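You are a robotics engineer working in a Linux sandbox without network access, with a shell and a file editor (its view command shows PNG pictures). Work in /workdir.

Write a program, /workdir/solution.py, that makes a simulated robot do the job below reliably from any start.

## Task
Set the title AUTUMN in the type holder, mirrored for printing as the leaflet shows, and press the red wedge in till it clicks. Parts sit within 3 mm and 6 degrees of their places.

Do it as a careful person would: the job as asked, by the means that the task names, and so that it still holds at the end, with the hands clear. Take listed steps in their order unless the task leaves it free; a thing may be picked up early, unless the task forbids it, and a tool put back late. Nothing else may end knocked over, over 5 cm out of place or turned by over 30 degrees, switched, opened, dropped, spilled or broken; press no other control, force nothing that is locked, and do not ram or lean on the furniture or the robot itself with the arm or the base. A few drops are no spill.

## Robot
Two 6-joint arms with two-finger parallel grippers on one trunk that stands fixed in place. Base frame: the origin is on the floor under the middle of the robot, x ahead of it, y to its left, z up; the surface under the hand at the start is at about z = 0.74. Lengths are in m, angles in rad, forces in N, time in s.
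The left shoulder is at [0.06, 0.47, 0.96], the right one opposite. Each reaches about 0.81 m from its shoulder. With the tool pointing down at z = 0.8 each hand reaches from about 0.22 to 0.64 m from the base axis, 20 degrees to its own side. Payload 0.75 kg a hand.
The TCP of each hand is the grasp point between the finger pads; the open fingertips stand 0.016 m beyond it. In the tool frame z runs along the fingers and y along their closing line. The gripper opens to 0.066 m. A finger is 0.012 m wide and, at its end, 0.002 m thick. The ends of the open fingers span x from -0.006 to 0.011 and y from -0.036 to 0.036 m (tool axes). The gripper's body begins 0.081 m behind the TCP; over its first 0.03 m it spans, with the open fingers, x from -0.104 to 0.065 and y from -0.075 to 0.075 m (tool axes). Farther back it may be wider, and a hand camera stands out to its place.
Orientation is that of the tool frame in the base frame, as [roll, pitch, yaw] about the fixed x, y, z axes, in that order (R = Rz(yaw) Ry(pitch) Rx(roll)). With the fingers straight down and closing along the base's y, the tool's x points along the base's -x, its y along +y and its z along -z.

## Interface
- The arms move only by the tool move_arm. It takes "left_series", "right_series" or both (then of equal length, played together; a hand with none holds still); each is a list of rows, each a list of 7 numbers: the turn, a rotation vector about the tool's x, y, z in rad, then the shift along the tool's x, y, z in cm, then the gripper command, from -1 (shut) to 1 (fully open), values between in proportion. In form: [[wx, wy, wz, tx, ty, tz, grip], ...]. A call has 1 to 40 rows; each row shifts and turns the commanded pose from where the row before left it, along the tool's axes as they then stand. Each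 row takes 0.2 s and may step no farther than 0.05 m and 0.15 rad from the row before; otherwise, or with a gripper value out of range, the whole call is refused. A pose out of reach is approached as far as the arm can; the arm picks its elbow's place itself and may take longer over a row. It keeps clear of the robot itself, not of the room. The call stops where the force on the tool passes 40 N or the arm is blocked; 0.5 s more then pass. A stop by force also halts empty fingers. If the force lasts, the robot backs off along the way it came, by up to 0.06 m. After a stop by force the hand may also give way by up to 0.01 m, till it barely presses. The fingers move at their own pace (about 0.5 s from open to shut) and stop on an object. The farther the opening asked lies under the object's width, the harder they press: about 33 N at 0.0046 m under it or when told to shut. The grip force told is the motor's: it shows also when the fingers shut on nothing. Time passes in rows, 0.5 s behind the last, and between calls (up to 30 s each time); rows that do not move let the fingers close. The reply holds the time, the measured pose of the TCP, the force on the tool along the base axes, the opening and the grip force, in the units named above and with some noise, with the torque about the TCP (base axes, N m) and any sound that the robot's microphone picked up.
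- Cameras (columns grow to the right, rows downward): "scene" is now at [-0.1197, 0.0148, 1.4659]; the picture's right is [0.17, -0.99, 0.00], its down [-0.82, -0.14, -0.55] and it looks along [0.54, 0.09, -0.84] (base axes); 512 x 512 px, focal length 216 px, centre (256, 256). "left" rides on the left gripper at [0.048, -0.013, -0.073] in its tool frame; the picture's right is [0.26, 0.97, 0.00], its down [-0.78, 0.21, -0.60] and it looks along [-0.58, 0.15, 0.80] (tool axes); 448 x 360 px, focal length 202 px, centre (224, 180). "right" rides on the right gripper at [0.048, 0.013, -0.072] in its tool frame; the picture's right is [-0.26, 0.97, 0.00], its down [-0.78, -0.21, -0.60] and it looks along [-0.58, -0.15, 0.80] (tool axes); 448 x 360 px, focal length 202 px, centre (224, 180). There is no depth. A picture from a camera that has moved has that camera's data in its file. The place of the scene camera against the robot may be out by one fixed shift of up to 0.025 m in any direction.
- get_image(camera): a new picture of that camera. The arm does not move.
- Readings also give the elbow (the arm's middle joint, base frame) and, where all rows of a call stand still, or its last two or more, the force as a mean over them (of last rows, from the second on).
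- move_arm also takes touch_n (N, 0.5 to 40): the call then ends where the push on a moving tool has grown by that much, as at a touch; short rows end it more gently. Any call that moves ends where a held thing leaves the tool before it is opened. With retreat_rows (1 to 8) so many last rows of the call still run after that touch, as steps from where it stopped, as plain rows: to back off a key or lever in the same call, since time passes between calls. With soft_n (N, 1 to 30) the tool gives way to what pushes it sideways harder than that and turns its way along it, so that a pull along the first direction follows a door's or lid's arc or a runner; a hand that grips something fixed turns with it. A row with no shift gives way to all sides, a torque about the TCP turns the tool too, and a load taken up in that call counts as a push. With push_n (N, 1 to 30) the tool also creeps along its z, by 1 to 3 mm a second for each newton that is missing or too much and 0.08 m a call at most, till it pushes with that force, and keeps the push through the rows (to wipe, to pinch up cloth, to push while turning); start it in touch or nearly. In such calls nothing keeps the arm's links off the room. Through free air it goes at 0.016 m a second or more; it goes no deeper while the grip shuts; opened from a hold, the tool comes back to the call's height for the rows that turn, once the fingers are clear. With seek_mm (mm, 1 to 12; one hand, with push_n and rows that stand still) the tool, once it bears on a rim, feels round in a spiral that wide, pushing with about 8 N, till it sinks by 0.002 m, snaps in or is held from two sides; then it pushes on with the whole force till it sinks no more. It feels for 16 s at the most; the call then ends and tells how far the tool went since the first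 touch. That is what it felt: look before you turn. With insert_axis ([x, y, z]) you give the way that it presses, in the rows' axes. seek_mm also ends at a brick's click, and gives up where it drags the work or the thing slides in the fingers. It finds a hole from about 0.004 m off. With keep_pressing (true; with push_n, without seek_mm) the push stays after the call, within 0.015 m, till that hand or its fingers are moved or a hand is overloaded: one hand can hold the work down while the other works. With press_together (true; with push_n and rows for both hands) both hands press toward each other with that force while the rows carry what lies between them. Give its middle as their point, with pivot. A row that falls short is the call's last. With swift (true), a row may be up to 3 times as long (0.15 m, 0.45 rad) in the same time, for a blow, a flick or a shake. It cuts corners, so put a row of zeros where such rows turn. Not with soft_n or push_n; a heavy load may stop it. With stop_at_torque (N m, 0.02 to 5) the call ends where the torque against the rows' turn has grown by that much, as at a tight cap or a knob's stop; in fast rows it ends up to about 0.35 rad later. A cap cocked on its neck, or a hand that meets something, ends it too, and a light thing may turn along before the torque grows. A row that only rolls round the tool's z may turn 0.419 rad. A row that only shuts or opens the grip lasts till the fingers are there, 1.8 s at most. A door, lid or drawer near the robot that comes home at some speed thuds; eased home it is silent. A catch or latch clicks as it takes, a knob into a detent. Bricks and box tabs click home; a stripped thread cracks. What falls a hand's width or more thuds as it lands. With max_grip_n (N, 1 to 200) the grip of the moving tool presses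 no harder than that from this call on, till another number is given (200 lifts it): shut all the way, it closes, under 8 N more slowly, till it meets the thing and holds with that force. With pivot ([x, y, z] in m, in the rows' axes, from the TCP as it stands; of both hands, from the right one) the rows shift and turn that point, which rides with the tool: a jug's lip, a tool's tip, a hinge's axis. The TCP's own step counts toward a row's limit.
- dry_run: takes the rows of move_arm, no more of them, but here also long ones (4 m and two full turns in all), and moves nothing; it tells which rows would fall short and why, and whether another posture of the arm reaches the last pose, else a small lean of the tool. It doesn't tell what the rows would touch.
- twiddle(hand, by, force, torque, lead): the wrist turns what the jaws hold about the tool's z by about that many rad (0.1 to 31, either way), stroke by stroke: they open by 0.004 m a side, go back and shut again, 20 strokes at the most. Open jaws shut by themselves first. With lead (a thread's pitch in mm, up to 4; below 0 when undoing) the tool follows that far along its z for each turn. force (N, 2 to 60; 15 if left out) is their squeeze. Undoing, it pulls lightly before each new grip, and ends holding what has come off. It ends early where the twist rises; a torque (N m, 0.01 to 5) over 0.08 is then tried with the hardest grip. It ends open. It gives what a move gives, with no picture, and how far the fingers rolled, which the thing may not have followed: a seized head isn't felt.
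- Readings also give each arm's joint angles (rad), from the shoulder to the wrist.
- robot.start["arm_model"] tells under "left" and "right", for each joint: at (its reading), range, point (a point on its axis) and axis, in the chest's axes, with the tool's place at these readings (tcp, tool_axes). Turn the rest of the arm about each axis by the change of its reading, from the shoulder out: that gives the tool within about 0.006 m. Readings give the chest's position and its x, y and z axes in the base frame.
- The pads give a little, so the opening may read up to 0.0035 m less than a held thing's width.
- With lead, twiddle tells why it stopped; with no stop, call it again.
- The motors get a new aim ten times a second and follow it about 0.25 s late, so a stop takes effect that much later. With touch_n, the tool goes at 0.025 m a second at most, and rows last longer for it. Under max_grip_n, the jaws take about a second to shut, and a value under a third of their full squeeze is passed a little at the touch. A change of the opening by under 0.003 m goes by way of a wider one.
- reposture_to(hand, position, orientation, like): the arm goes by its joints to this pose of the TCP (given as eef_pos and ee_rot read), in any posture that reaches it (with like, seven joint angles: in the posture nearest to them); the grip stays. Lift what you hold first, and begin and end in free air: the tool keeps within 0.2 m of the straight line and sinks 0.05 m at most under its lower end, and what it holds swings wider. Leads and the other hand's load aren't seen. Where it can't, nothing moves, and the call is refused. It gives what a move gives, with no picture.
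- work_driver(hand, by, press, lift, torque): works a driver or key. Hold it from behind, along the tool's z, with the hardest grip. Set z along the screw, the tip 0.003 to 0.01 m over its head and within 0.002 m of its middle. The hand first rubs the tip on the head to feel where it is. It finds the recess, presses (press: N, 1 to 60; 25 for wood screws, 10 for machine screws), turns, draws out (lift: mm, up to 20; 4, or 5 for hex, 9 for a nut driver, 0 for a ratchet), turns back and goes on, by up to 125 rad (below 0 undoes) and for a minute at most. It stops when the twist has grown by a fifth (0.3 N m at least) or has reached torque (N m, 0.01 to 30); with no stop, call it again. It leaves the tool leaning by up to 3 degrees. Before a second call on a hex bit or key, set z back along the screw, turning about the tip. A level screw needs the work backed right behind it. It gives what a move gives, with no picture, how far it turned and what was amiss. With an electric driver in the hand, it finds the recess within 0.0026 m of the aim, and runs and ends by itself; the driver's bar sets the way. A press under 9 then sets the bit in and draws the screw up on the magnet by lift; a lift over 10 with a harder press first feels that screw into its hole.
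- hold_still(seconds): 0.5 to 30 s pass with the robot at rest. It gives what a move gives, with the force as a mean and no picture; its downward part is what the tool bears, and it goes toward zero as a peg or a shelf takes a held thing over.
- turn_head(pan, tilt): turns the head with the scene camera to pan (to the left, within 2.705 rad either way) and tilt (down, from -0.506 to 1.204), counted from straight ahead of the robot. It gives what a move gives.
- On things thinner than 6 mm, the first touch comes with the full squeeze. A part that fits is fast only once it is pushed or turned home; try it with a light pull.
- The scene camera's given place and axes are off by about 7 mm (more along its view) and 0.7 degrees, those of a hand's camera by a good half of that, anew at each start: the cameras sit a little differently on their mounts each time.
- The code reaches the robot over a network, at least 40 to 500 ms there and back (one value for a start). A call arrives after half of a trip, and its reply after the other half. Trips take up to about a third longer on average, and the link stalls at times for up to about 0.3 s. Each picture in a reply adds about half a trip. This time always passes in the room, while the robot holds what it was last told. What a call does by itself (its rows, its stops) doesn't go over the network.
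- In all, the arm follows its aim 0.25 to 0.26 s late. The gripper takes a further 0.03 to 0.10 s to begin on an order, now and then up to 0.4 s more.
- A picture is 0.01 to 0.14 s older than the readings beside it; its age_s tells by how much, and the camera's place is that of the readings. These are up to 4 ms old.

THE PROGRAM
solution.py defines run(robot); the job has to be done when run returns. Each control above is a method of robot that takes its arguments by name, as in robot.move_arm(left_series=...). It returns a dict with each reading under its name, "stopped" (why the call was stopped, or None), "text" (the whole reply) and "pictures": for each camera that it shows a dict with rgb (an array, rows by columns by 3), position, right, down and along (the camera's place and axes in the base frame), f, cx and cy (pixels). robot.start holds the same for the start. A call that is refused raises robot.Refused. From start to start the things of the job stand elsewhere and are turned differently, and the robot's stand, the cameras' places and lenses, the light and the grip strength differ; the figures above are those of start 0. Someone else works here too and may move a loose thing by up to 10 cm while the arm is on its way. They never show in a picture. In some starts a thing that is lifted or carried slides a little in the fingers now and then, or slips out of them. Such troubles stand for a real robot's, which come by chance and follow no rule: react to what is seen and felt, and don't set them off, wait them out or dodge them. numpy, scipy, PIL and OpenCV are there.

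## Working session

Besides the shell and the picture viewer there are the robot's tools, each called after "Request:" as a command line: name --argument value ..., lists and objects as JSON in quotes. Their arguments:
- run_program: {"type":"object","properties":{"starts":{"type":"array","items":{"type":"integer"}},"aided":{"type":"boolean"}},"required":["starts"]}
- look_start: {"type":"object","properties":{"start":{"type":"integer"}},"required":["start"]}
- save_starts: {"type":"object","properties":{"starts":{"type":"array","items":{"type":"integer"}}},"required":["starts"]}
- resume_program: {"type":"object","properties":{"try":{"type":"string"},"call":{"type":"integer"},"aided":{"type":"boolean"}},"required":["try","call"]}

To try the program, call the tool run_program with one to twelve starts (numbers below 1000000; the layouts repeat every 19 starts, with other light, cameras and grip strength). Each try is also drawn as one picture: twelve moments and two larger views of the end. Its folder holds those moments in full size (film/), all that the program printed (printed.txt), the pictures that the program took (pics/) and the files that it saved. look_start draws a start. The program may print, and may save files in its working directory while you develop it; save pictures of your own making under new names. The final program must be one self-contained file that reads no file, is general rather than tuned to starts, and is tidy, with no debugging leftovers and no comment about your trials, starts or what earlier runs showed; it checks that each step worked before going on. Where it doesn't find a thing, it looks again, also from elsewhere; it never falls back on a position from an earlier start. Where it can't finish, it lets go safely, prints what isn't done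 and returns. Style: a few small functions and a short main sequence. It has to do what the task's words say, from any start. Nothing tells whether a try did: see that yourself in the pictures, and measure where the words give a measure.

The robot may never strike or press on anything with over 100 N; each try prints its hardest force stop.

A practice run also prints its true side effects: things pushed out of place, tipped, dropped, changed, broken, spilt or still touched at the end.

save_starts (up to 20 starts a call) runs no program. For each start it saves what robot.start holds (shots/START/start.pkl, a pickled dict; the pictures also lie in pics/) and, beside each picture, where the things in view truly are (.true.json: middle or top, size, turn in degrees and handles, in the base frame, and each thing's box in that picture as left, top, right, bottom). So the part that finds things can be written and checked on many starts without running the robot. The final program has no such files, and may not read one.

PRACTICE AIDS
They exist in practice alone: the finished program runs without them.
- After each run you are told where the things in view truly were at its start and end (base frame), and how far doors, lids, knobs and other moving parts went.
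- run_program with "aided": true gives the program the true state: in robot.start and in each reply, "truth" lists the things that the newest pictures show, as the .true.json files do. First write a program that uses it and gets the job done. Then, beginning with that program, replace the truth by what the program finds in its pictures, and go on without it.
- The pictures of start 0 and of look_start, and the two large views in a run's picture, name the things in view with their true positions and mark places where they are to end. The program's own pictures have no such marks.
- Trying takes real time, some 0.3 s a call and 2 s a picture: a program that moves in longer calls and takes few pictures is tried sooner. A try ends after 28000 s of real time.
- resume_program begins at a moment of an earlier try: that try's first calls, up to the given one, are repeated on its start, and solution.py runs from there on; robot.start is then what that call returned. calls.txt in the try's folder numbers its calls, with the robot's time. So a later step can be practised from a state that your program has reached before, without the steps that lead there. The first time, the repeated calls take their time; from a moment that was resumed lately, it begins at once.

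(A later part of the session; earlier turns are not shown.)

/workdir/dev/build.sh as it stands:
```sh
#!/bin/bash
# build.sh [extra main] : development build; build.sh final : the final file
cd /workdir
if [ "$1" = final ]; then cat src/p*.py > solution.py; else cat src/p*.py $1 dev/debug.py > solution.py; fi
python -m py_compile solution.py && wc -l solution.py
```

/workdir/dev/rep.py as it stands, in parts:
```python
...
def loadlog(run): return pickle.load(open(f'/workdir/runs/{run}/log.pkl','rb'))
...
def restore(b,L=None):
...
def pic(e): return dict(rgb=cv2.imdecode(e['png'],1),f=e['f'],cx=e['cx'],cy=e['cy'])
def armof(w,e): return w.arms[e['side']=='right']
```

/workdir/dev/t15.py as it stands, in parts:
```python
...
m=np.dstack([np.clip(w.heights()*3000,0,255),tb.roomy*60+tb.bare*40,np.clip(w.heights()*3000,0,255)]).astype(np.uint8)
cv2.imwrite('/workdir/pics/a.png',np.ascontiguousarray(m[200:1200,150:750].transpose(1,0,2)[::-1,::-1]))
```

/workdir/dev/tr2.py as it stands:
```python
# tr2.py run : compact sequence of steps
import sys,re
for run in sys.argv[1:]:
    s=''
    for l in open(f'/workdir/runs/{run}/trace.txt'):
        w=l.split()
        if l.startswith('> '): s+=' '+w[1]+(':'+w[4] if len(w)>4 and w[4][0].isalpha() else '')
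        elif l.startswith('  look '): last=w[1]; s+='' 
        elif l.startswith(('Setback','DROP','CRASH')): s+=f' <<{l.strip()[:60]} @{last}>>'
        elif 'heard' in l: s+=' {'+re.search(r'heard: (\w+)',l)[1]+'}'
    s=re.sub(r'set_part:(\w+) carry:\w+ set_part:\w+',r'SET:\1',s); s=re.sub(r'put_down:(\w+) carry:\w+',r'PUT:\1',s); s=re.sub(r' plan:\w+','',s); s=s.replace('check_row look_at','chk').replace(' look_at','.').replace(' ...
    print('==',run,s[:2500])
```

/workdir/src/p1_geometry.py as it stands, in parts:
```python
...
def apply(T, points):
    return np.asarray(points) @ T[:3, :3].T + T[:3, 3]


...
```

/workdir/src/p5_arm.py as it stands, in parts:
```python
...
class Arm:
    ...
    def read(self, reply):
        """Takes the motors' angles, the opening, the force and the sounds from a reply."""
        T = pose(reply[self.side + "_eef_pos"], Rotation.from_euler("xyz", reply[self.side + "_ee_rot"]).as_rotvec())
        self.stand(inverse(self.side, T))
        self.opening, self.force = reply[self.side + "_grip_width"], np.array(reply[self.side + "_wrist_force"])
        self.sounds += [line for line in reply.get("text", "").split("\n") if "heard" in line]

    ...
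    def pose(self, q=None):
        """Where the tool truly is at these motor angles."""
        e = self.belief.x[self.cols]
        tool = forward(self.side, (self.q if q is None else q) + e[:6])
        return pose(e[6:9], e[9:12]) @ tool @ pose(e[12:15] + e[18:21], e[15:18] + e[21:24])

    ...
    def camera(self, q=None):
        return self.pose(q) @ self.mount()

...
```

Request:
run_program --starts '[4025,2001,2002,2003,2004,2005,2006,2007]' --aided true

```text
start 4025: the program ran to its end; ended at 602 s after 315 calls; force stops 0; side effects: none; picture: runs/022_start4025/film.png
truly, at the start (base frame, m): type holder middle [0.507, 0.046, 0.753], turned -82.0 degrees; letter-a type block middle [0.51, -0.112, 0.752], turned -8.0 degrees; letter-u type block middle [0.546, -0.202, 0.752], turned -31.0 degrees; letter-t type block middle [0.399, 0.177, 0.752], turned 147.0 degrees; letter-u type block middle [0.411, -0.082, 0.752], turned -78.0 degrees; letter-m type block middle [0.436, -0.218, 0.752], turned 48.0 degrees; letter-n type block middle [0.53, 0.197, 0.752], turned -7.0 degrees; locking wedge middle [0.352, 0.058, 0.75], turned 64.0 degrees; letter-v type block middle [0.431, 0.045, 0.752], turned -95.0 degrees; letter-w type block middle [0.376, -0.017, 0.752], turned -86.0 degrees; stove pillar middle [0.396, -0.331, 0.773], turned -90.0 degrees; stove pillar middle [0.396, -0.377, 0.773], turned -90.0 degrees; type leaflet middle [0.692, -0.009, 0.873], turned -88.0 degrees; stove pillar middle [0.396, -0.423, 0.773], turned -90.0 degrees; pillar rack middle [0.396, -0.4, 0.746], turned -90.0 degrees
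truly, at the end (base frame, m): type holder middle [0.507, 0.046, 0.753], turned -82.0 degrees; letter-a type block middle [0.517, -0.024, 0.766], turned -82.0 degrees; letter-u type block middle [0.508, 0.044, 0.766], turned -82.0 degrees; letter-t type block middle [0.511, 0.022, 0.766], turned -82.0 degrees; letter-u type block middle [0.514, 0.0, 0.766], turned -82.0 degrees; letter-m type block middle [0.504, 0.07, 0.766], turned -82.0 degrees; letter-n type block middle [0.5, 0.099, 0.766], turned -82.0 degrees; locking wedge middle [0.497, 0.121, 0.764], turned -82.0 degrees; stove pillar middle [0.396, -0.377, 0.773], turned -90.0 degrees; stove pillar middle [0.396, -0.331, 0.773], turned -90.0 degrees; stove pillar middle [0.396, -0.423, 0.773], turned -90.0 degrees; seal handle middle [0.396, -0.469, 0.777], turned -90.0 degrees; pillar rack middle [0.396, -0.4, 0.746], turned -90.0 degrees; square seal head middle [0.411, -0.55, 0.75], turned -78.0 degrees; tealight middle [0.536, -0.375, 0.747], turned -90.0 degrees; sealing set board middle [0.516, -0.525, 0.747], turned -90.0 degrees
!! call 306 ['heard: snap']
AUTUMN is set and the wedge has clicked in.
latched True row AUTUMNw done: calls 315 looks 72 real 664s

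start 2001: the program ran to its end; ended at 489 s after 251 calls; force stops 0; side effects: none; picture: runs/022_start2001/film.png
truly, at the start (base frame, m): type holder middle [0.444, 0.094, 0.753], turned -88.0 degrees; letter-a type block middle [0.341, 0.198, 0.752], turned 145.0 degrees; letter-u type block middle [0.329, 0.0, 0.752], turned 156.0 degrees; letter-t type block middle [0.424, -0.117, 0.752], turned 152.0 degrees; letter-u type block middle [0.499, 0.29, 0.752], turned 112.0 degrees; letter-m type block middle [0.351, -0.097, 0.752], turned 115.0 degrees; letter-n type block middle [0.37, 0.253, 0.752], turned 33.0 degrees; locking wedge middle [0.43, 0.243, 0.75], turned -152.0 degrees; letter-w type block middle [0.326, 0.083, 0.752], turned -86.0 degrees; door lever middle [0.606, 0.562, 1.021], turned to -0.0 degrees (shut 0.0, open 40.0); letter-v type block middle [0.381, 0.145, 0.752], turned -95.0 degrees; stove pillar middle [0.346, -0.231, 0.773], turned -90.0 degrees; type leaflet middle [0.627, 0.046, 0.873], turned -90.0 degrees; stove pillar middle [0.346, -0.277, 0.773], turned -90.0 degrees; pillar rack middle [0.346, -0.3, 0.746], turned -90.0 degrees; tealight middle [0.486, -0.275, 0.747], turned -90.0 degrees
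truly, at the end (base frame, m): type holder middle [0.444, 0.094, 0.753], turned -88.0 degrees; letter-a type block middle [0.447, 0.024, 0.766], turned -88.0 degrees; letter-u type block middle [0.446, 0.048, 0.766], turned -88.0 degrees; letter-t type block middle [0.445, 0.07, 0.766], turned -88.0 degrees; letter-u type block middle [0.444, 0.092, 0.766], turned -88.0 degrees; letter-m type block middle [0.443, 0.119, 0.766], turned -87.0 degrees; letter-n type block middle [0.442, 0.148, 0.766], turned -87.0 degrees; seal handle middle [0.346, -0.369, 0.777], turned -90.0 degrees; stove pillar middle [0.346, -0.323, 0.773], turned -90.0 degrees; stove pillar middle [0.346, -0.277, 0.773], turned -90.0 degrees; pillar rack middle [0.346, -0.3, 0.746], turned -90.0 degrees; stove pillar middle [0.346, -0.231, 0.773], turned -90.0 degrees; square seal head middle [0.361, -0.45, 0.75], turned -78.0 degrees; sealing set board middle [0.466, -0.425, 0.747], turned -90.0 degrees; melting spoon middle [0.326, -0.564, 0.748], turned -90.0 degrees; tealight middle [0.486, -0.275, 0.747], turned -90.0 degrees
truly, parts that move: door lever turns from 0 (shut) to 40 (open) degrees: -0 at the start, -0 to -0 on the way, -0 at the end
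!! call 242 ['heard: snap']
AUTUMN is set and the wedge has clicked in.
latched True row AUTUMNw done: calls 251 looks 60 real 542s

start 2002: the program ran to its end; ended at 515 s after 277 calls; force stops 0; side effects: none; picture: runs/022_start2002/film.png
truly, at the start (base frame, m): type holder middle [0.477, 0.039, 0.753], turned -103.0 degrees; letter-a type block middle [0.296, 0.1, 0.752], turned -161.0 degrees; letter-u type block middle [0.474, -0.196, 0.752], turned -35.0 degrees; letter-t type block middle [0.472, -0.12, 0.752], turned -102.0 degrees; letter-u type block middle [0.36, -0.105, 0.752], turned 43.0 degrees; letter-m type block middle [0.304, -0.043, 0.752], turned -38.0 degrees; letter-n type block middle [0.379, 0.023, 0.752], turned -48.0 degrees; locking wedge middle [0.442, 0.193, 0.75], turned -93.0 degrees; letter-w type block middle [0.326, 0.033, 0.752], turned -86.0 degrees; letter-v type block middle [0.381, 0.095, 0.752], turned -95.0 degrees; stove pillar middle [0.346, -0.281, 0.773], turned -90.0 degrees; stove pillar middle [0.346, -0.327, 0.773], turned -90.0 degrees; stove pillar middle [0.346, -0.373, 0.773], turned -90.0 degrees; pillar rack middle [0.346, -0.35, 0.746], turned -90.0 degrees; seal handle middle [0.346, -0.419, 0.777], turned -90.0 degrees; type leaflet middle [0.645, 0.055, 0.873], turned -90.0 degrees
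truly, at the end (base frame, m): type holder middle [0.477, 0.039, 0.753], turned -103.0 degrees; letter-a type block middle [0.461, -0.029, 0.766], turned -103.0 degrees; letter-u type block middle [0.477, 0.037, 0.766], turned -103.0 degrees; letter-t type block middle [0.471, 0.016, 0.766], turned -103.0 degrees; letter-u type block middle [0.466, -0.006, 0.766], turned -103.0 degrees; letter-m type block middle [0.483, 0.063, 0.766], turned -103.0 degrees; letter-n type block middle [0.489, 0.092, 0.766], turned -104.0 degrees; locking wedge middle [0.494, 0.113, 0.764], turned 76.0 degrees; seal handle middle [0.346, -0.419, 0.777], turned -90.0 degrees; stove pillar middle [0.346, -0.373, 0.773], turned -90.0 degrees; stove pillar middle [0.346, -0.327, 0.773], turned -90.0 degrees; stove pillar middle [0.346, -0.281, 0.773], turned -90.0 degrees; pillar rack middle [0.346, -0.35, 0.746], turned -90.0 degrees; square seal head middle [0.361, -0.5, 0.75], turned -78.0 degrees; tealight middle [0.486, -0.325, 0.747], turned -90.0 degrees; sealing set board middle [0.466, -0.475, 0.747], turned -90.0 degrees
!! call 269 ['heard: snap']
AUTUMN is set and the wedge has clicked in.
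latched True row AUTUMNw done: calls 277 looks 64 real 570s

start 2003: the program ran to its end; ended at 756 s after 389 calls; force stops 0; side effects: none; picture: runs/022_start2003/film.png
truly, at the start (base frame, m): type holder middle [0.479, -0.117, 0.753], turned -99.0 degrees; letter-a type block middle [0.294, 0.111, 0.752], turned -6.0 degrees; letter-u type block middle [0.33, -0.254, 0.752], turned -68.0 degrees; letter-t type block middle [0.392, 0.037, 0.752], turned 29.0 degrees; letter-u type block middle [0.462, 0.084, 0.752], turned 126.0 degrees; letter-m type block middle [0.436, -0.313, 0.752], turned 16.0 degrees; letter-n type block middle [0.343, 0.03, 0.752], turned 1.0 degrees; locking wedge middle [0.42, 0.117, 0.75], turned -174.0 degrees; letter-w type block middle [0.326, -0.117, 0.752], turned -86.0 degrees; letter-v type block middle [0.381, -0.055, 0.752], turned -95.0 degrees; stove pillar middle [0.346, -0.431, 0.773], turned -90.0 degrees; type leaflet middle [0.645, -0.095, 0.873], turned -90.0 degrees; stove pillar middle [0.346, -0.477, 0.773], turned -90.0 degrees
truly, at the end (base frame, m): type holder middle [0.479, -0.117, 0.753], turned -99.0 degrees; letter-a type block middle [0.468, -0.187, 0.766], turned -99.0 degrees; letter-u type block middle [0.472, -0.163, 0.766], turned -99.0 degrees; letter-t type block middle [0.476, -0.141, 0.766], turned -99.0 degrees; letter-u type block middle [0.478, -0.119, 0.766], turned -99.0 degrees; letter-m type block middle [0.483, -0.093, 0.766], turned -99.0 degrees; letter-n type block middle [0.487, -0.064, 0.766], turned -99.0 degrees; locking wedge middle [0.491, -0.042, 0.764], turned -98.0 degrees; stove pillar middle [0.346, -0.431, 0.773], turned -90.0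 degrees; stove pillar middle [0.346, -0.477, 0.773], turned -90.0 degrees; stove pillar middle [0.346, -0.523, 0.773], turned -90.0 degrees; pillar rack middle [0.346, -0.5, 0.746], turned -90.0 degrees; seal handle middle [0.346, -0.569, 0.777], turned -90.0 degrees; letter-w type block middle [0.326, -0.117, 0.752], turned -86.0 degrees; tealight middle [0.486, -0.475, 0.747], turned -90.0 degrees; door lever middle [0.606, 0.361, 1.021], turned to -0.0 degrees (shut 0.0, open 40.0)
truly, parts that move: door turns from 0 (shut) to 100 (open) degrees: 0 at the start, 0 to 0 on the way, 0 at the end; door lever turns from 0 (shut) to 40 (open) degrees: -0 at the start, -0 to -0 on the way, -0 at the end
Setback: the wedge isn't where it was.
!! call 381 ['heard: snap']
AUTUMN is set and the wedge has clicked in.
latched True row AUTUMNw done: calls 389 looks 85 real 818s

start 2004: the program ran to its end; ended at 541 s after 283 calls; force stops 0; side effects: none; picture: runs/022_start2004/film.png
truly, at the start (base frame, m): type holder middle [0.476, 0.064, 0.753], turned -75.0 degrees; letter-a type block middle [0.381, 0.027, 0.752], turned -50.0 degrees; letter-u type block middle [0.306, -0.113, 0.752], turned -17.0 degrees; letter-t type block middle [0.411, -0.125, 0.752], turned -36.0 degrees; letter-u type block middle [0.441, 0.201, 0.752], turned 75.0 degrees; letter-m type block middle [0.461, -0.088, 0.752], turned -3.0 degrees; letter-n type block middle [0.379, 0.238, 0.752], turned -166.0 degrees; locking wedge middle [0.451, 0.263, 0.75], turned 173.0 degrees; letter-w type block middle [0.326, 0.033, 0.752], turned -86.0 degrees; letter-v type block middle [0.381, 0.095, 0.752], turned -95.0 degrees; stove pillar middle [0.346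, -0.281, 0.773], turned -90.0 degrees; door lever middle [0.606, 0.512, 1.021], turned to -0.0 degrees (shut 0.0, open 40.0); stove pillar middle [0.346, -0.327, 0.773], turned -90.0 degrees; type leaflet middle [0.645, 0.055, 0.873], turned -90.0 degrees; pillar rack middle [0.346, -0.35, 0.746], turned -90.0 degrees; stove pillar middle [0.346, -0.373, 0.773], turned -90.0 degrees
truly, at the end (base frame, m): type holder middle [0.476, 0.064, 0.753], turned -75.0 degrees; letter-a type block middle [0.494, -0.005, 0.766], turned -75.0 degrees; letter-u type block middle [0.477, 0.061, 0.766], turned -76.0 degrees; letter-t type block middle [0.483, 0.04, 0.766], turned -76.0 degrees; letter-u type block middle [0.487, 0.018, 0.766], turned -75.0 degrees; letter-m type block middle [0.47, 0.087, 0.766], turned -76.0 degrees; letter-n type block middle [0.463, 0.115, 0.766], turned -76.0 degrees; locking wedge middle [0.457, 0.137, 0.764], turned -75.0 degrees; seal handle middle [0.346, -0.419, 0.777], turned -90.0 degrees; stove pillar middle [0.346, -0.373, 0.773], turned -90.0 degrees; stove pillar middle [0.346, -0.327, 0.773], turned -90.0 degrees; stove pillar middle [0.346, -0.281, 0.773], turned -90.0 degrees; pillar rack middle [0.346, -0.35, 0.746], turned -90.0 degrees; square seal head middle [0.361, -0.5, 0.75], turned -78.0 degrees; tealight middle [0.486, -0.325, 0.747], turned -90.0 degrees; sealing set board middle [0.466, -0.475, 0.747], turned -90.0 degrees
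truly, parts that move: door lever turns from 0 (shut) to 40 (open) degrees: -0 at the start, -0 to -0 on the way, -0 at the end
!! call 275 ['heard: snap']
AUTUMN is set and the wedge has clicked in.
latched True row AUTUMNw done: calls 283 looks 66 real 590s

start 2005: the program ran to its end; ended at 818 s after 366 calls; force stops 0; side effects: none; picture: runs/022_start2005/film.png
truly, at the start (base frame, m): type holder middle [0.511, -0.025, 0.753], turned -89.0 degrees; letter-a type block middle [0.485, 0.223, 0.752], turned 70.0 degrees; letter-u type block middle [0.471, 0.162, 0.752], turned -15.0 degrees; letter-t type block middle [0.361, 0.261, 0.752], turned -69.0 degrees; letter-u type block middle [0.535, 0.248, 0.752], turned -169.0 degrees; letter-m type block middle [0.51, -0.19, 0.752], turned -176.0 degrees; letter-n type block middle [0.41, 0.146, 0.752], turned 121.0 degrees; locking wedge middle [0.415, -0.058, 0.75], turned -173.0 degrees; letter-w type block middle [0.376, 0.033, 0.752], turned -86.0 degrees; letter-v type block middle [0.431, 0.095, 0.752], turned -95.0 degrees; stove pillar middle [0.396, -0.281, 0.773], turned -90.0 degrees; stove pillar middle [0.396, -0.327, 0.773], turned -90.0 degrees; pillar rack middle [0.396, -0.35, 0.746], turned -90.0 degrees; stove pillar middle [0.396, -0.373, 0.773], turned -90.0 degrees; type leaflet middle [0.689, 0.047, 0.873], turned -92.0 degrees; tealight middle [0.536, -0.325, 0.747], turned -90.0 degrees
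truly, at the end (base frame, m): type holder middle [0.511, -0.025, 0.753], turned -89.0 degrees; letter-a type block middle [0.513, -0.095, 0.766], turned -89.0 degrees; letter-u type block middle [0.512, -0.071, 0.766], turned -89.0 degrees; letter-t type block middle [0.512, -0.049, 0.766], turned -89.0 degrees; letter-u type block middle [0.512, -0.027, 0.766], turned -89.0 degrees; letter-m type block middle [0.511, 0.0, 0.766], turned -89.0 degrees; letter-n type block middle [0.511, 0.03, 0.766], turned -89.0 degrees; locking wedge middle [0.51, 0.051, 0.764], turned 92.0 degrees; seal handle middle [0.396, -0.419, 0.777], turned -90.0 degrees; stove pillar middle [0.396, -0.373, 0.773], turned -90.0 degrees; stove pillar middle [0.396, -0.327, 0.773], turned -90.0 degrees; stove pillar middle [0.396, -0.281, 0.773], turned -90.0 degrees; pillar rack middle [0.396, -0.35, 0.746], turned -90.0 degrees; square seal head middle [0.411, -0.5, 0.75], turned -78.0 degrees; tealight middle [0.536, -0.325, 0.747], turned -90.0 degrees; melting spoon middle [0.376, -0.614, 0.748], turned -90.0 degrees
truly, parts that move: door lever turns from 0 (shut) to 40 (open) degrees: -0 at the start, -0 to -0 on the way, -0 at the end
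Setback: the U isn't where it was.
!! call 360 ['heard: snap']
AUTUMN is set and the wedge has clicked in.
latched True row AUTUMNw done: calls 366 looks 83 real 862s

start 2006: the program ran to its end; ended at 895 s after 409 calls; force stops 0; side effects: none; picture: runs/022_start2006/film.png
truly, at the start (base frame, m): type holder middle [0.519, 0.041, 0.753], turned -81.0 degrees; letter-a type block middle [0.407, 0.096, 0.752], turned -2.0 degrees; letter-u type block middle [0.419, -0.094, 0.752], turned 70.0 degrees; letter-t type block middle [0.375, -0.154, 0.752], turned -62.0 degrees; letter-u type block middle [0.506, -0.098, 0.752], turned -162.0 degrees; letter-m type block middle [0.368, -0.218, 0.752], turned -142.0 degrees; letter-n type block middle [0.429, 0.146, 0.752], turned 32.0 degrees; locking wedge middle [0.354, -0.104, 0.75], turned 95.0 degrees; letter-w type block middle [0.376, -0.017, 0.752], turned -86.0 degrees; letter-v type block middle [0.431, 0.045, 0.752], turned -95.0 degrees; stove pillar middle [0.396, -0.331, 0.773], turned -90.0 degrees; stove pillar middle [0.396, -0.377, 0.773], turned -90.0 degrees; stove pillar middle [0.396, -0.423, 0.773], turned -90.0 degrees; pillar rack middle [0.396, -0.4, 0.746], turned -90.0 degrees; type leaflet middle [0.691, 0.024, 0.873], turned -92.0 degrees; tealight middle [0.536, -0.375, 0.747], turned -90.0 degrees
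truly, at the end (base frame, m): type holder middle [0.519, 0.041, 0.753], turned -81.0 degrees; letter-a type block middle [0.53, -0.029, 0.766], turned -81.0 degrees; letter-u type block middle [0.527, -0.005, 0.766], turned -81.0 degrees; letter-t type block middle [0.524, 0.016, 0.766], turned -81.0 degrees; letter-u type block middle [0.52, 0.038, 0.766], turned -81.0 degrees; letter-m type block middle [0.516, 0.065, 0.766], turned -81.0 degrees; letter-n type block middle [0.511, 0.093, 0.766], turned -81.0 degrees; locking wedge middle [0.507, 0.115, 0.764], turned 100.0 degrees; stove pillar middle [0.396, -0.377, 0.773], turned -90.0 degrees; stove pillar middle [0.396, -0.331, 0.773], turned -90.0 degrees; stove pillar middle [0.396, -0.423, 0.773], turned -90.0 degrees; seal handle middle [0.396, -0.469, 0.777], turned -90.0 degrees; pillar rack middle [0.396, -0.4, 0.746], turned -90.0 degrees; square seal head middle [0.411, -0.55, 0.75], turned -78.0 degrees; tealight middle [0.536, -0.375, 0.747], turned -90.0 degrees; sealing set board middle [0.516, -0.525, 0.747], turned -90.0 degrees
Setback: the U isn't where it was.
!! call 399 ['heard: snap']
AUTUMN is set and the wedge has clicked in.
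latched True row AUTUMNw done: calls 409 looks 89 real 983s

start 2007: the program ran to its end; ended at 629 s after 321 calls; force stops 0; side effects: none; picture: runs/022_start2007/film.png
truly, at the start (base frame, m): type holder middle [0.48, 0.098, 0.753], turned -95.0 degrees; letter-a type block middle [0.324, 0.2, 0.752], turned 65.0 degrees; letter-u type block middle [0.303, -0.101, 0.752], turned -32.0 degrees; letter-t type block middle [0.402, 0.01, 0.752], turned -142.0 degrees; letter-u type block middle [0.435, -0.223, 0.752], turned -16.0 degrees; letter-m type block middle [0.449, -0.158, 0.752], turned 115.0 degrees; letter-n type block middle [0.455, 0.246, 0.752], turned 82.0 degrees; locking wedge middle [0.336, 0.278, 0.75], turned 147.0 degrees; letter-v type block middle [0.381, 0.095, 0.752], turned -95.0 degrees; stove pillar middle [0.346, -0.281, 0.773], turned -90.0 degrees; letter-w type block middle [0.326, 0.033, 0.752], turned -86.0 degrees; stove pillar middle [0.346, -0.327, 0.773], turned -90.0 degrees; type leaflet middle [0.639, 0.057, 0.873], turned -89.0 degrees; door lever middle [0.606, 0.511, 1.021], turned to -0.0 degrees (shut 0.0, open 40.0); stove pillar middle [0.346, -0.373, 0.773], turned -90.0 degrees; pillar rack middle [0.346, -0.35, 0.746], turned -90.0 degrees
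truly, at the end (base frame, m): type holder middle [0.48, 0.098, 0.753], turned -95.0 degrees; letter-a type block middle [0.474, 0.028, 0.766], turned -95.0 degrees; letter-u type block middle [0.477, 0.052, 0.766], turned -95.0 degrees; letter-t type block middle [0.478, 0.074, 0.766], turned -95.0 degrees; letter-u type block middle [0.48, 0.095, 0.766], turned -95.0 degrees; letter-m type block middle [0.483, 0.122, 0.766], turned -95.0 degrees; letter-n type block middle [0.485, 0.152, 0.766], turned -95.0 degrees; stove pillar middle [0.346, -0.373, 0.773], turned -90.0 degrees; seal handle middle [0.346, -0.419, 0.777], turned -90.0 degrees; stove pillar middle [0.346, -0.327, 0.773], turned -90.0 degrees; pillar rack middle [0.346, -0.35, 0.746], turned -90.0 degrees; square seal head middle [0.361, -0.5, 0.75], turned -78.0 degrees; tealight middle [0.486, -0.325, 0.747], turned -90.0 degrees; sealing set board middle [0.466, -0.475, 0.747], turned -90.0 degrees; melting spoon middle [0.326, -0.614, 0.748], turned -90.0 degrees; letter-v type block middle [0.381, 0.095, 0.752], turned -95.0 degrees
truly, parts that move: door lever turns from 0 (shut) to 40 (open) degrees: -0 at the start, -0 to -0 on the way, -0 at the end
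Setback: the U isn't where it was.
!! call 312 ['heard: snap']
AUTUMN is set and the wedge has clicked in.
latched True row AUTUMNw done: calls 321 looks 78 real 715s
```

View /workdir/runs/022_start2007/film.png

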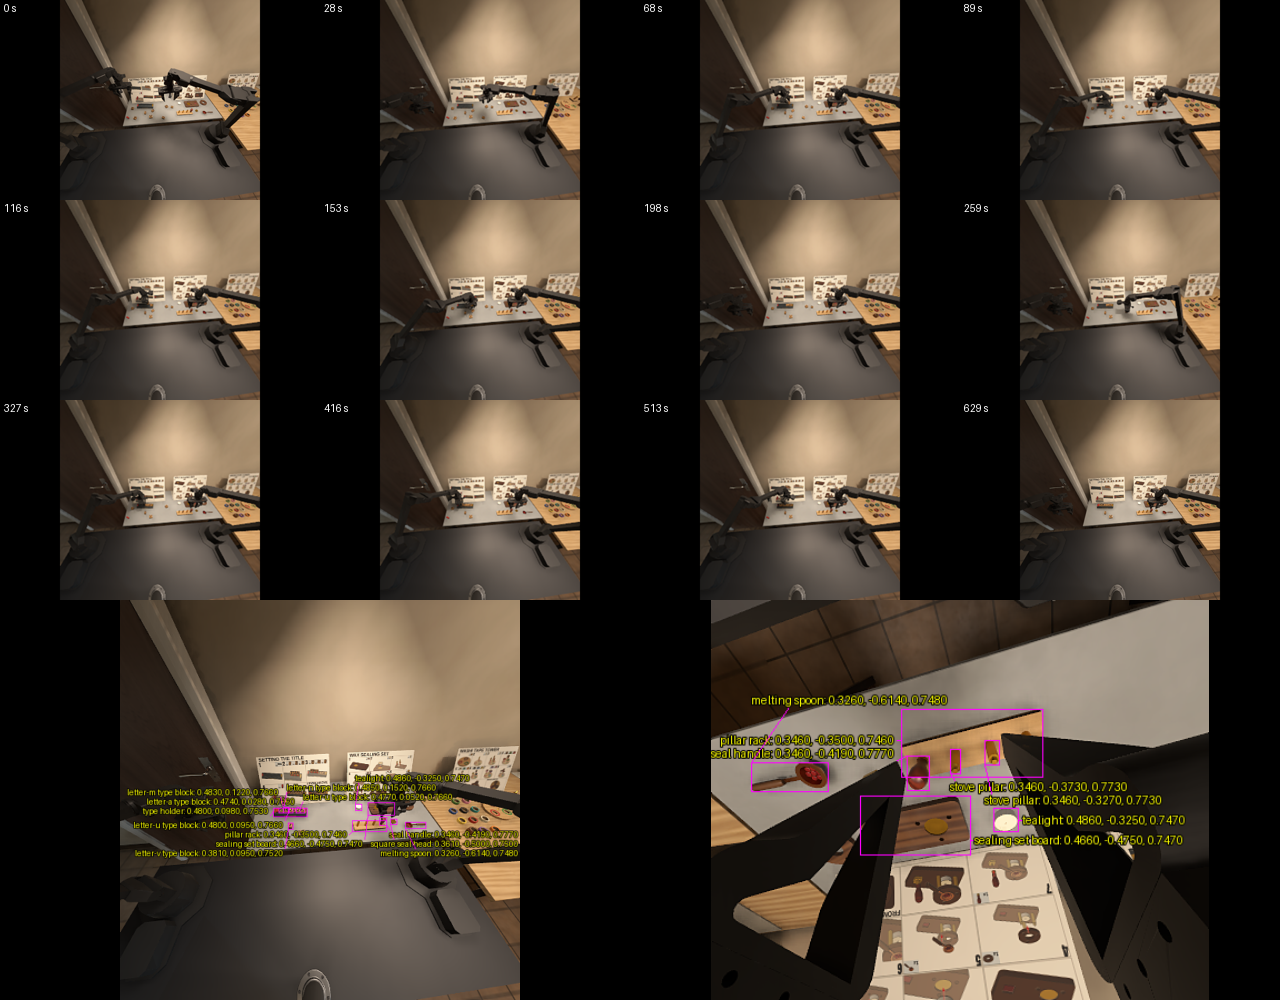

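```bash
cd /workdir; cat dev/t39.py; python dev/tr2.py 022_start4025 022_start2003 022_start2005 022_start2006 022_start2007
```

```text
# at each 'isn't where it was': belief vs truth
exec(open('/workdir/dev/rep.py').read())
import re
for run in sys.argv[1:]:
    L=loadlog(run); last=0; line=''
    for l in open(f'runs/{run}/trace.txt'):
        m=re.match(r'  look (\d+)',l)
        if m: last=int(m[1]); line=l
        m=re.match(r"Setback: the (\w+) isn't where",l)
        if m:
            k=m[1]; e=L['log'][last]; w=restore(e['before']); nm='wedge' if k=='wedge' else f'letter-{k.lower()}'; arm=armof(w,e)
            p=min(w.loose(k),key=lambda p:norm(p.pose()[:2,3]-arm.pose()[:2,3])); c=apply(p.pose(),p.shape.corners.mean(0))
            tr=[t for t in e['truth'] if nm in t['name']]; t=min(tr,key=lambda t:norm(c-t['centre'])) if tr else None
            print(run[4:],last,k,'belief',c,'tilt %.0f yaw %.0f'%(np.degrees(np.arccos(min(p.pose()[2,2],1))),np.degrees(np.arctan2(*p.pose()[1::-1,0]))),'true',t and (t['centre'],t.get('tilt',0),t['yaw']),re.findall(k+r'-[\d./]+',line))
== 022_start4025  survey pick:A PUT:A pick:A SET:A chk pick:U SET:U chk pick:T SET:T chk pick:U PUT:U pick:U SET:U chk pick:M PUT:M pick:M SET:M chk.. pick:N SET:N chk. pick:wedge SET:wedge chk press_down:wedge poke {snap} chk. withdraw
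== 022_start2003  survey pick:A PUT:A pick:A SET:A chk pick:U SET:U chk pick:T SET:T chk pick:U PUT:U pick:U SET:U chk pick:M SET:M chk pick:N SET:N chk. pick:wedge PUT:wedge pick:wedge <<the wedge isn't where it was. @60>> RS chk. pick:wedge PUT:wedge pick:wedge SET:wedge chk. press_down:wedge poke {snap} chk. withdraw
== 022_start2005  survey pick:A PUT:A pick:A SET:A chk pick:U <<the U isn't where it was. @16>> RS chk pick:U PUT:U pick:U SET:U chk pick:T PUT:T pick:T SET:T chk pick:U PUT:U pick:U SET:U chk pick:M SET:M chk. pick:N SET:N chk. pick:wedge PUT:wedge pick:wedge SET:wedge chk. press_down:wedge poke {snap} chk withdraw
== 022_start2006  survey pick:A SET:A chk pick:U <<the U isn't where it was. @13>> RS chk pick:U PUT:U pick:U SET:U chk pick:T PUT:T pick:T SET:T chk pick:U PUT:U pick:U SET:U chk pick:M PUT:M pick:M SET:M chk. pick:N SET:N chk. pick:wedge SET:wedge chk. press_down:wedge poke {snap} chk. withdraw
== 022_start2007  survey pick:A SET:A chk pick:U SET:U chk pick:T SET:T chk pick:U <<the U isn't where it was. @27>> RS chk pick:U PUT:U pick:U SET:U chk pick:M PUT:M pick:M SET:M chk pick:N SET:N chk. pick:wedge SET:wedge chk. press_down:wedge poke {snap} chk. withdraw
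```

```bash
cd /workdir; python dev/t39.py 022_start2003 022_start2005 022_start2006 022_start2007; cat dev/tend.py; python dev/tend.py 022_start2001 022_start2007
```

```text
start2003 60 wedge belief [0.395 0.035 0.748] tilt 0 yaw -90 true ([0.422, 0.1, 0.75], 0, 88.0) []
start2005 16 U belief [0.478 0.163 0.75 ] tilt 0 yaw -16 true ([0.442, 0.209, 0.752], 0, -16.0) ['U-1.00/76']
start2006 13 U belief [ 0.414 -0.093  0.751] tilt 0 yaw 70 true ([0.425, -0.156, 0.752], 0, 72.0) ['U-0.91/68']
start2007 27 U belief [ 0.437 -0.236  0.75 ] tilt 0 yaw -17 true ([0.374, -0.146, 0.752], 0, -15.0) []
exec(open('/workdir/dev/rep.py').read())
for run in sys.argv[1:]:
    L=loadlog(run); print(run,[(t['name'][:9],t['yaw'],t.get('tilt')) for t in L['log'][-1]['truth'] if 'wedge' in t['name']])
022_start2001 [('locking w', 92.0, 0)]
022_start2007 [('locking w', -95.0, 0)]
```

```bash
cd /workdir; cat > dev/t43.py <<'E'
exec(open('/workdir/dev/rep.py').read())
tiles=[]
for run in ['022_start2002','022_start2004','022_start2005','022_start2006','022_start4025','022_start2003']:
    L=loadlog(run); c=[]
    for e in L['log']:
        w=restore(e['before']); a=armof(w,e)
        for p in w.parts:
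            if p.kind=='wedge' and p.parent not in w.arms:
                v=apply(inv(a.camera())@p.pose(),(0,0,0.01)); px=v[:2]/v[2]*e['f']+(e['cx'],e['cy'])
                tr=[t for t in e['truth'] if 'wedge' in t['name']]
                if tr and 0<v[2] and 60<px[0]<388 and 60<px[1]<300 and norm(v)>0.1: c.append((norm(v),e,px,tr[0],p.parent is not None))
    for inrow in (False,True):
        cc=sorted([x for x in c if x[4]==inrow],key=lambda x:x[0])
        if not cc: continue
        d,e,px,t,_=cc[0]; im=pic(e)['rgb']; u,v=px.astype(int)
        o=cv2.resize((255*(im[v-50:v+50,u-50:u+50]/255.)**0.7).astype(np.uint8),None,fx=3,fy=3,interpolation=cv2.INTER_CUBIC)
        cv2.putText(o,'%s y%d'%(run[9:],t['yaw']),(5,20),0,0.6,(255,255,0),2); tiles.append(o)
while len(tiles)%4: tiles.append(tiles[0]*0)
cv2.imwrite('pics/a.png',np.vstack([np.hstack(tiles[i:i+4]) for i in range(0,len(tiles),4)])[...,::-1])
E
python dev/t43.py
```

```text
(no output)
```

View /workdir/pics/a.png

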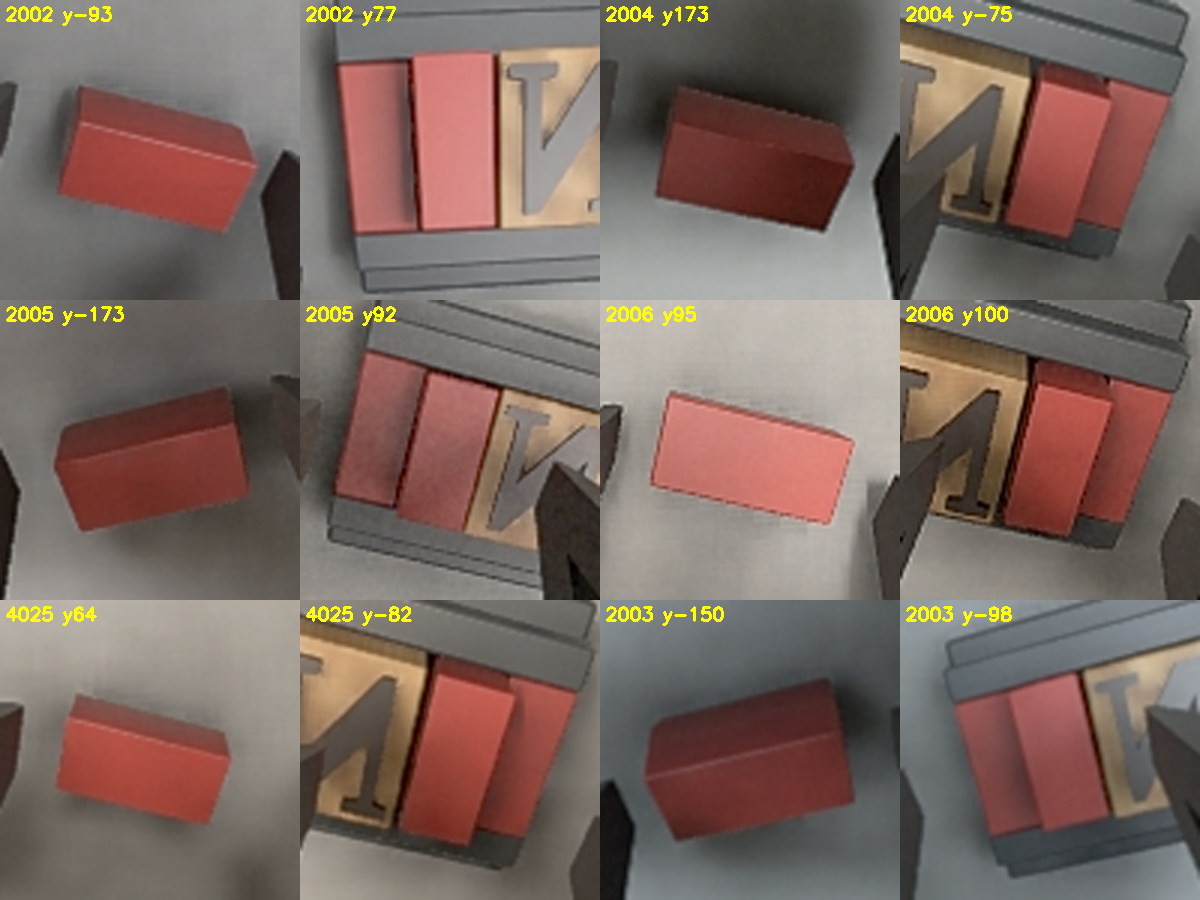

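```bash
cd /workdir; sed -i 's/if index in DROPS\[.done.\] or index not in (0,2,3,5,6): return/DROPS.setdefault("which",(int(rng.integers(0,6)),6))\n    if index in DROPS["done"] or index not in DROPS["which"]: return/' dev/m_drop.py; sed -n 3,12p dev/m_drop.py; dev/build.sh dev/m_drop.py
```

```text
# ======================================================== development: lets parts fall on purpose to try the recovery
_carry=carry; DROPS=dict(done=set(),rng=None)
def carry(world,part,T):
    arm=part.parent; index=len(world.row())
    if DROPS['rng'] is None: DROPS['rng']=np.random.default_rng(int(abs(world.robot.start['left_eef_pos'][0])*1e5))
    rng=DROPS['rng']
    DROPS.setdefault("which",(int(rng.integers(0,6)),6))
    if index in DROPS["done"] or index not in DROPS["which"]: return _carry(world,part,T)
    DROPS['done'].add(index)
    over_holder=norm(T[:2,3]-world.holder.pose()[:2,3])<0.085 and rng.random()<0.5
1665 solution.py
```

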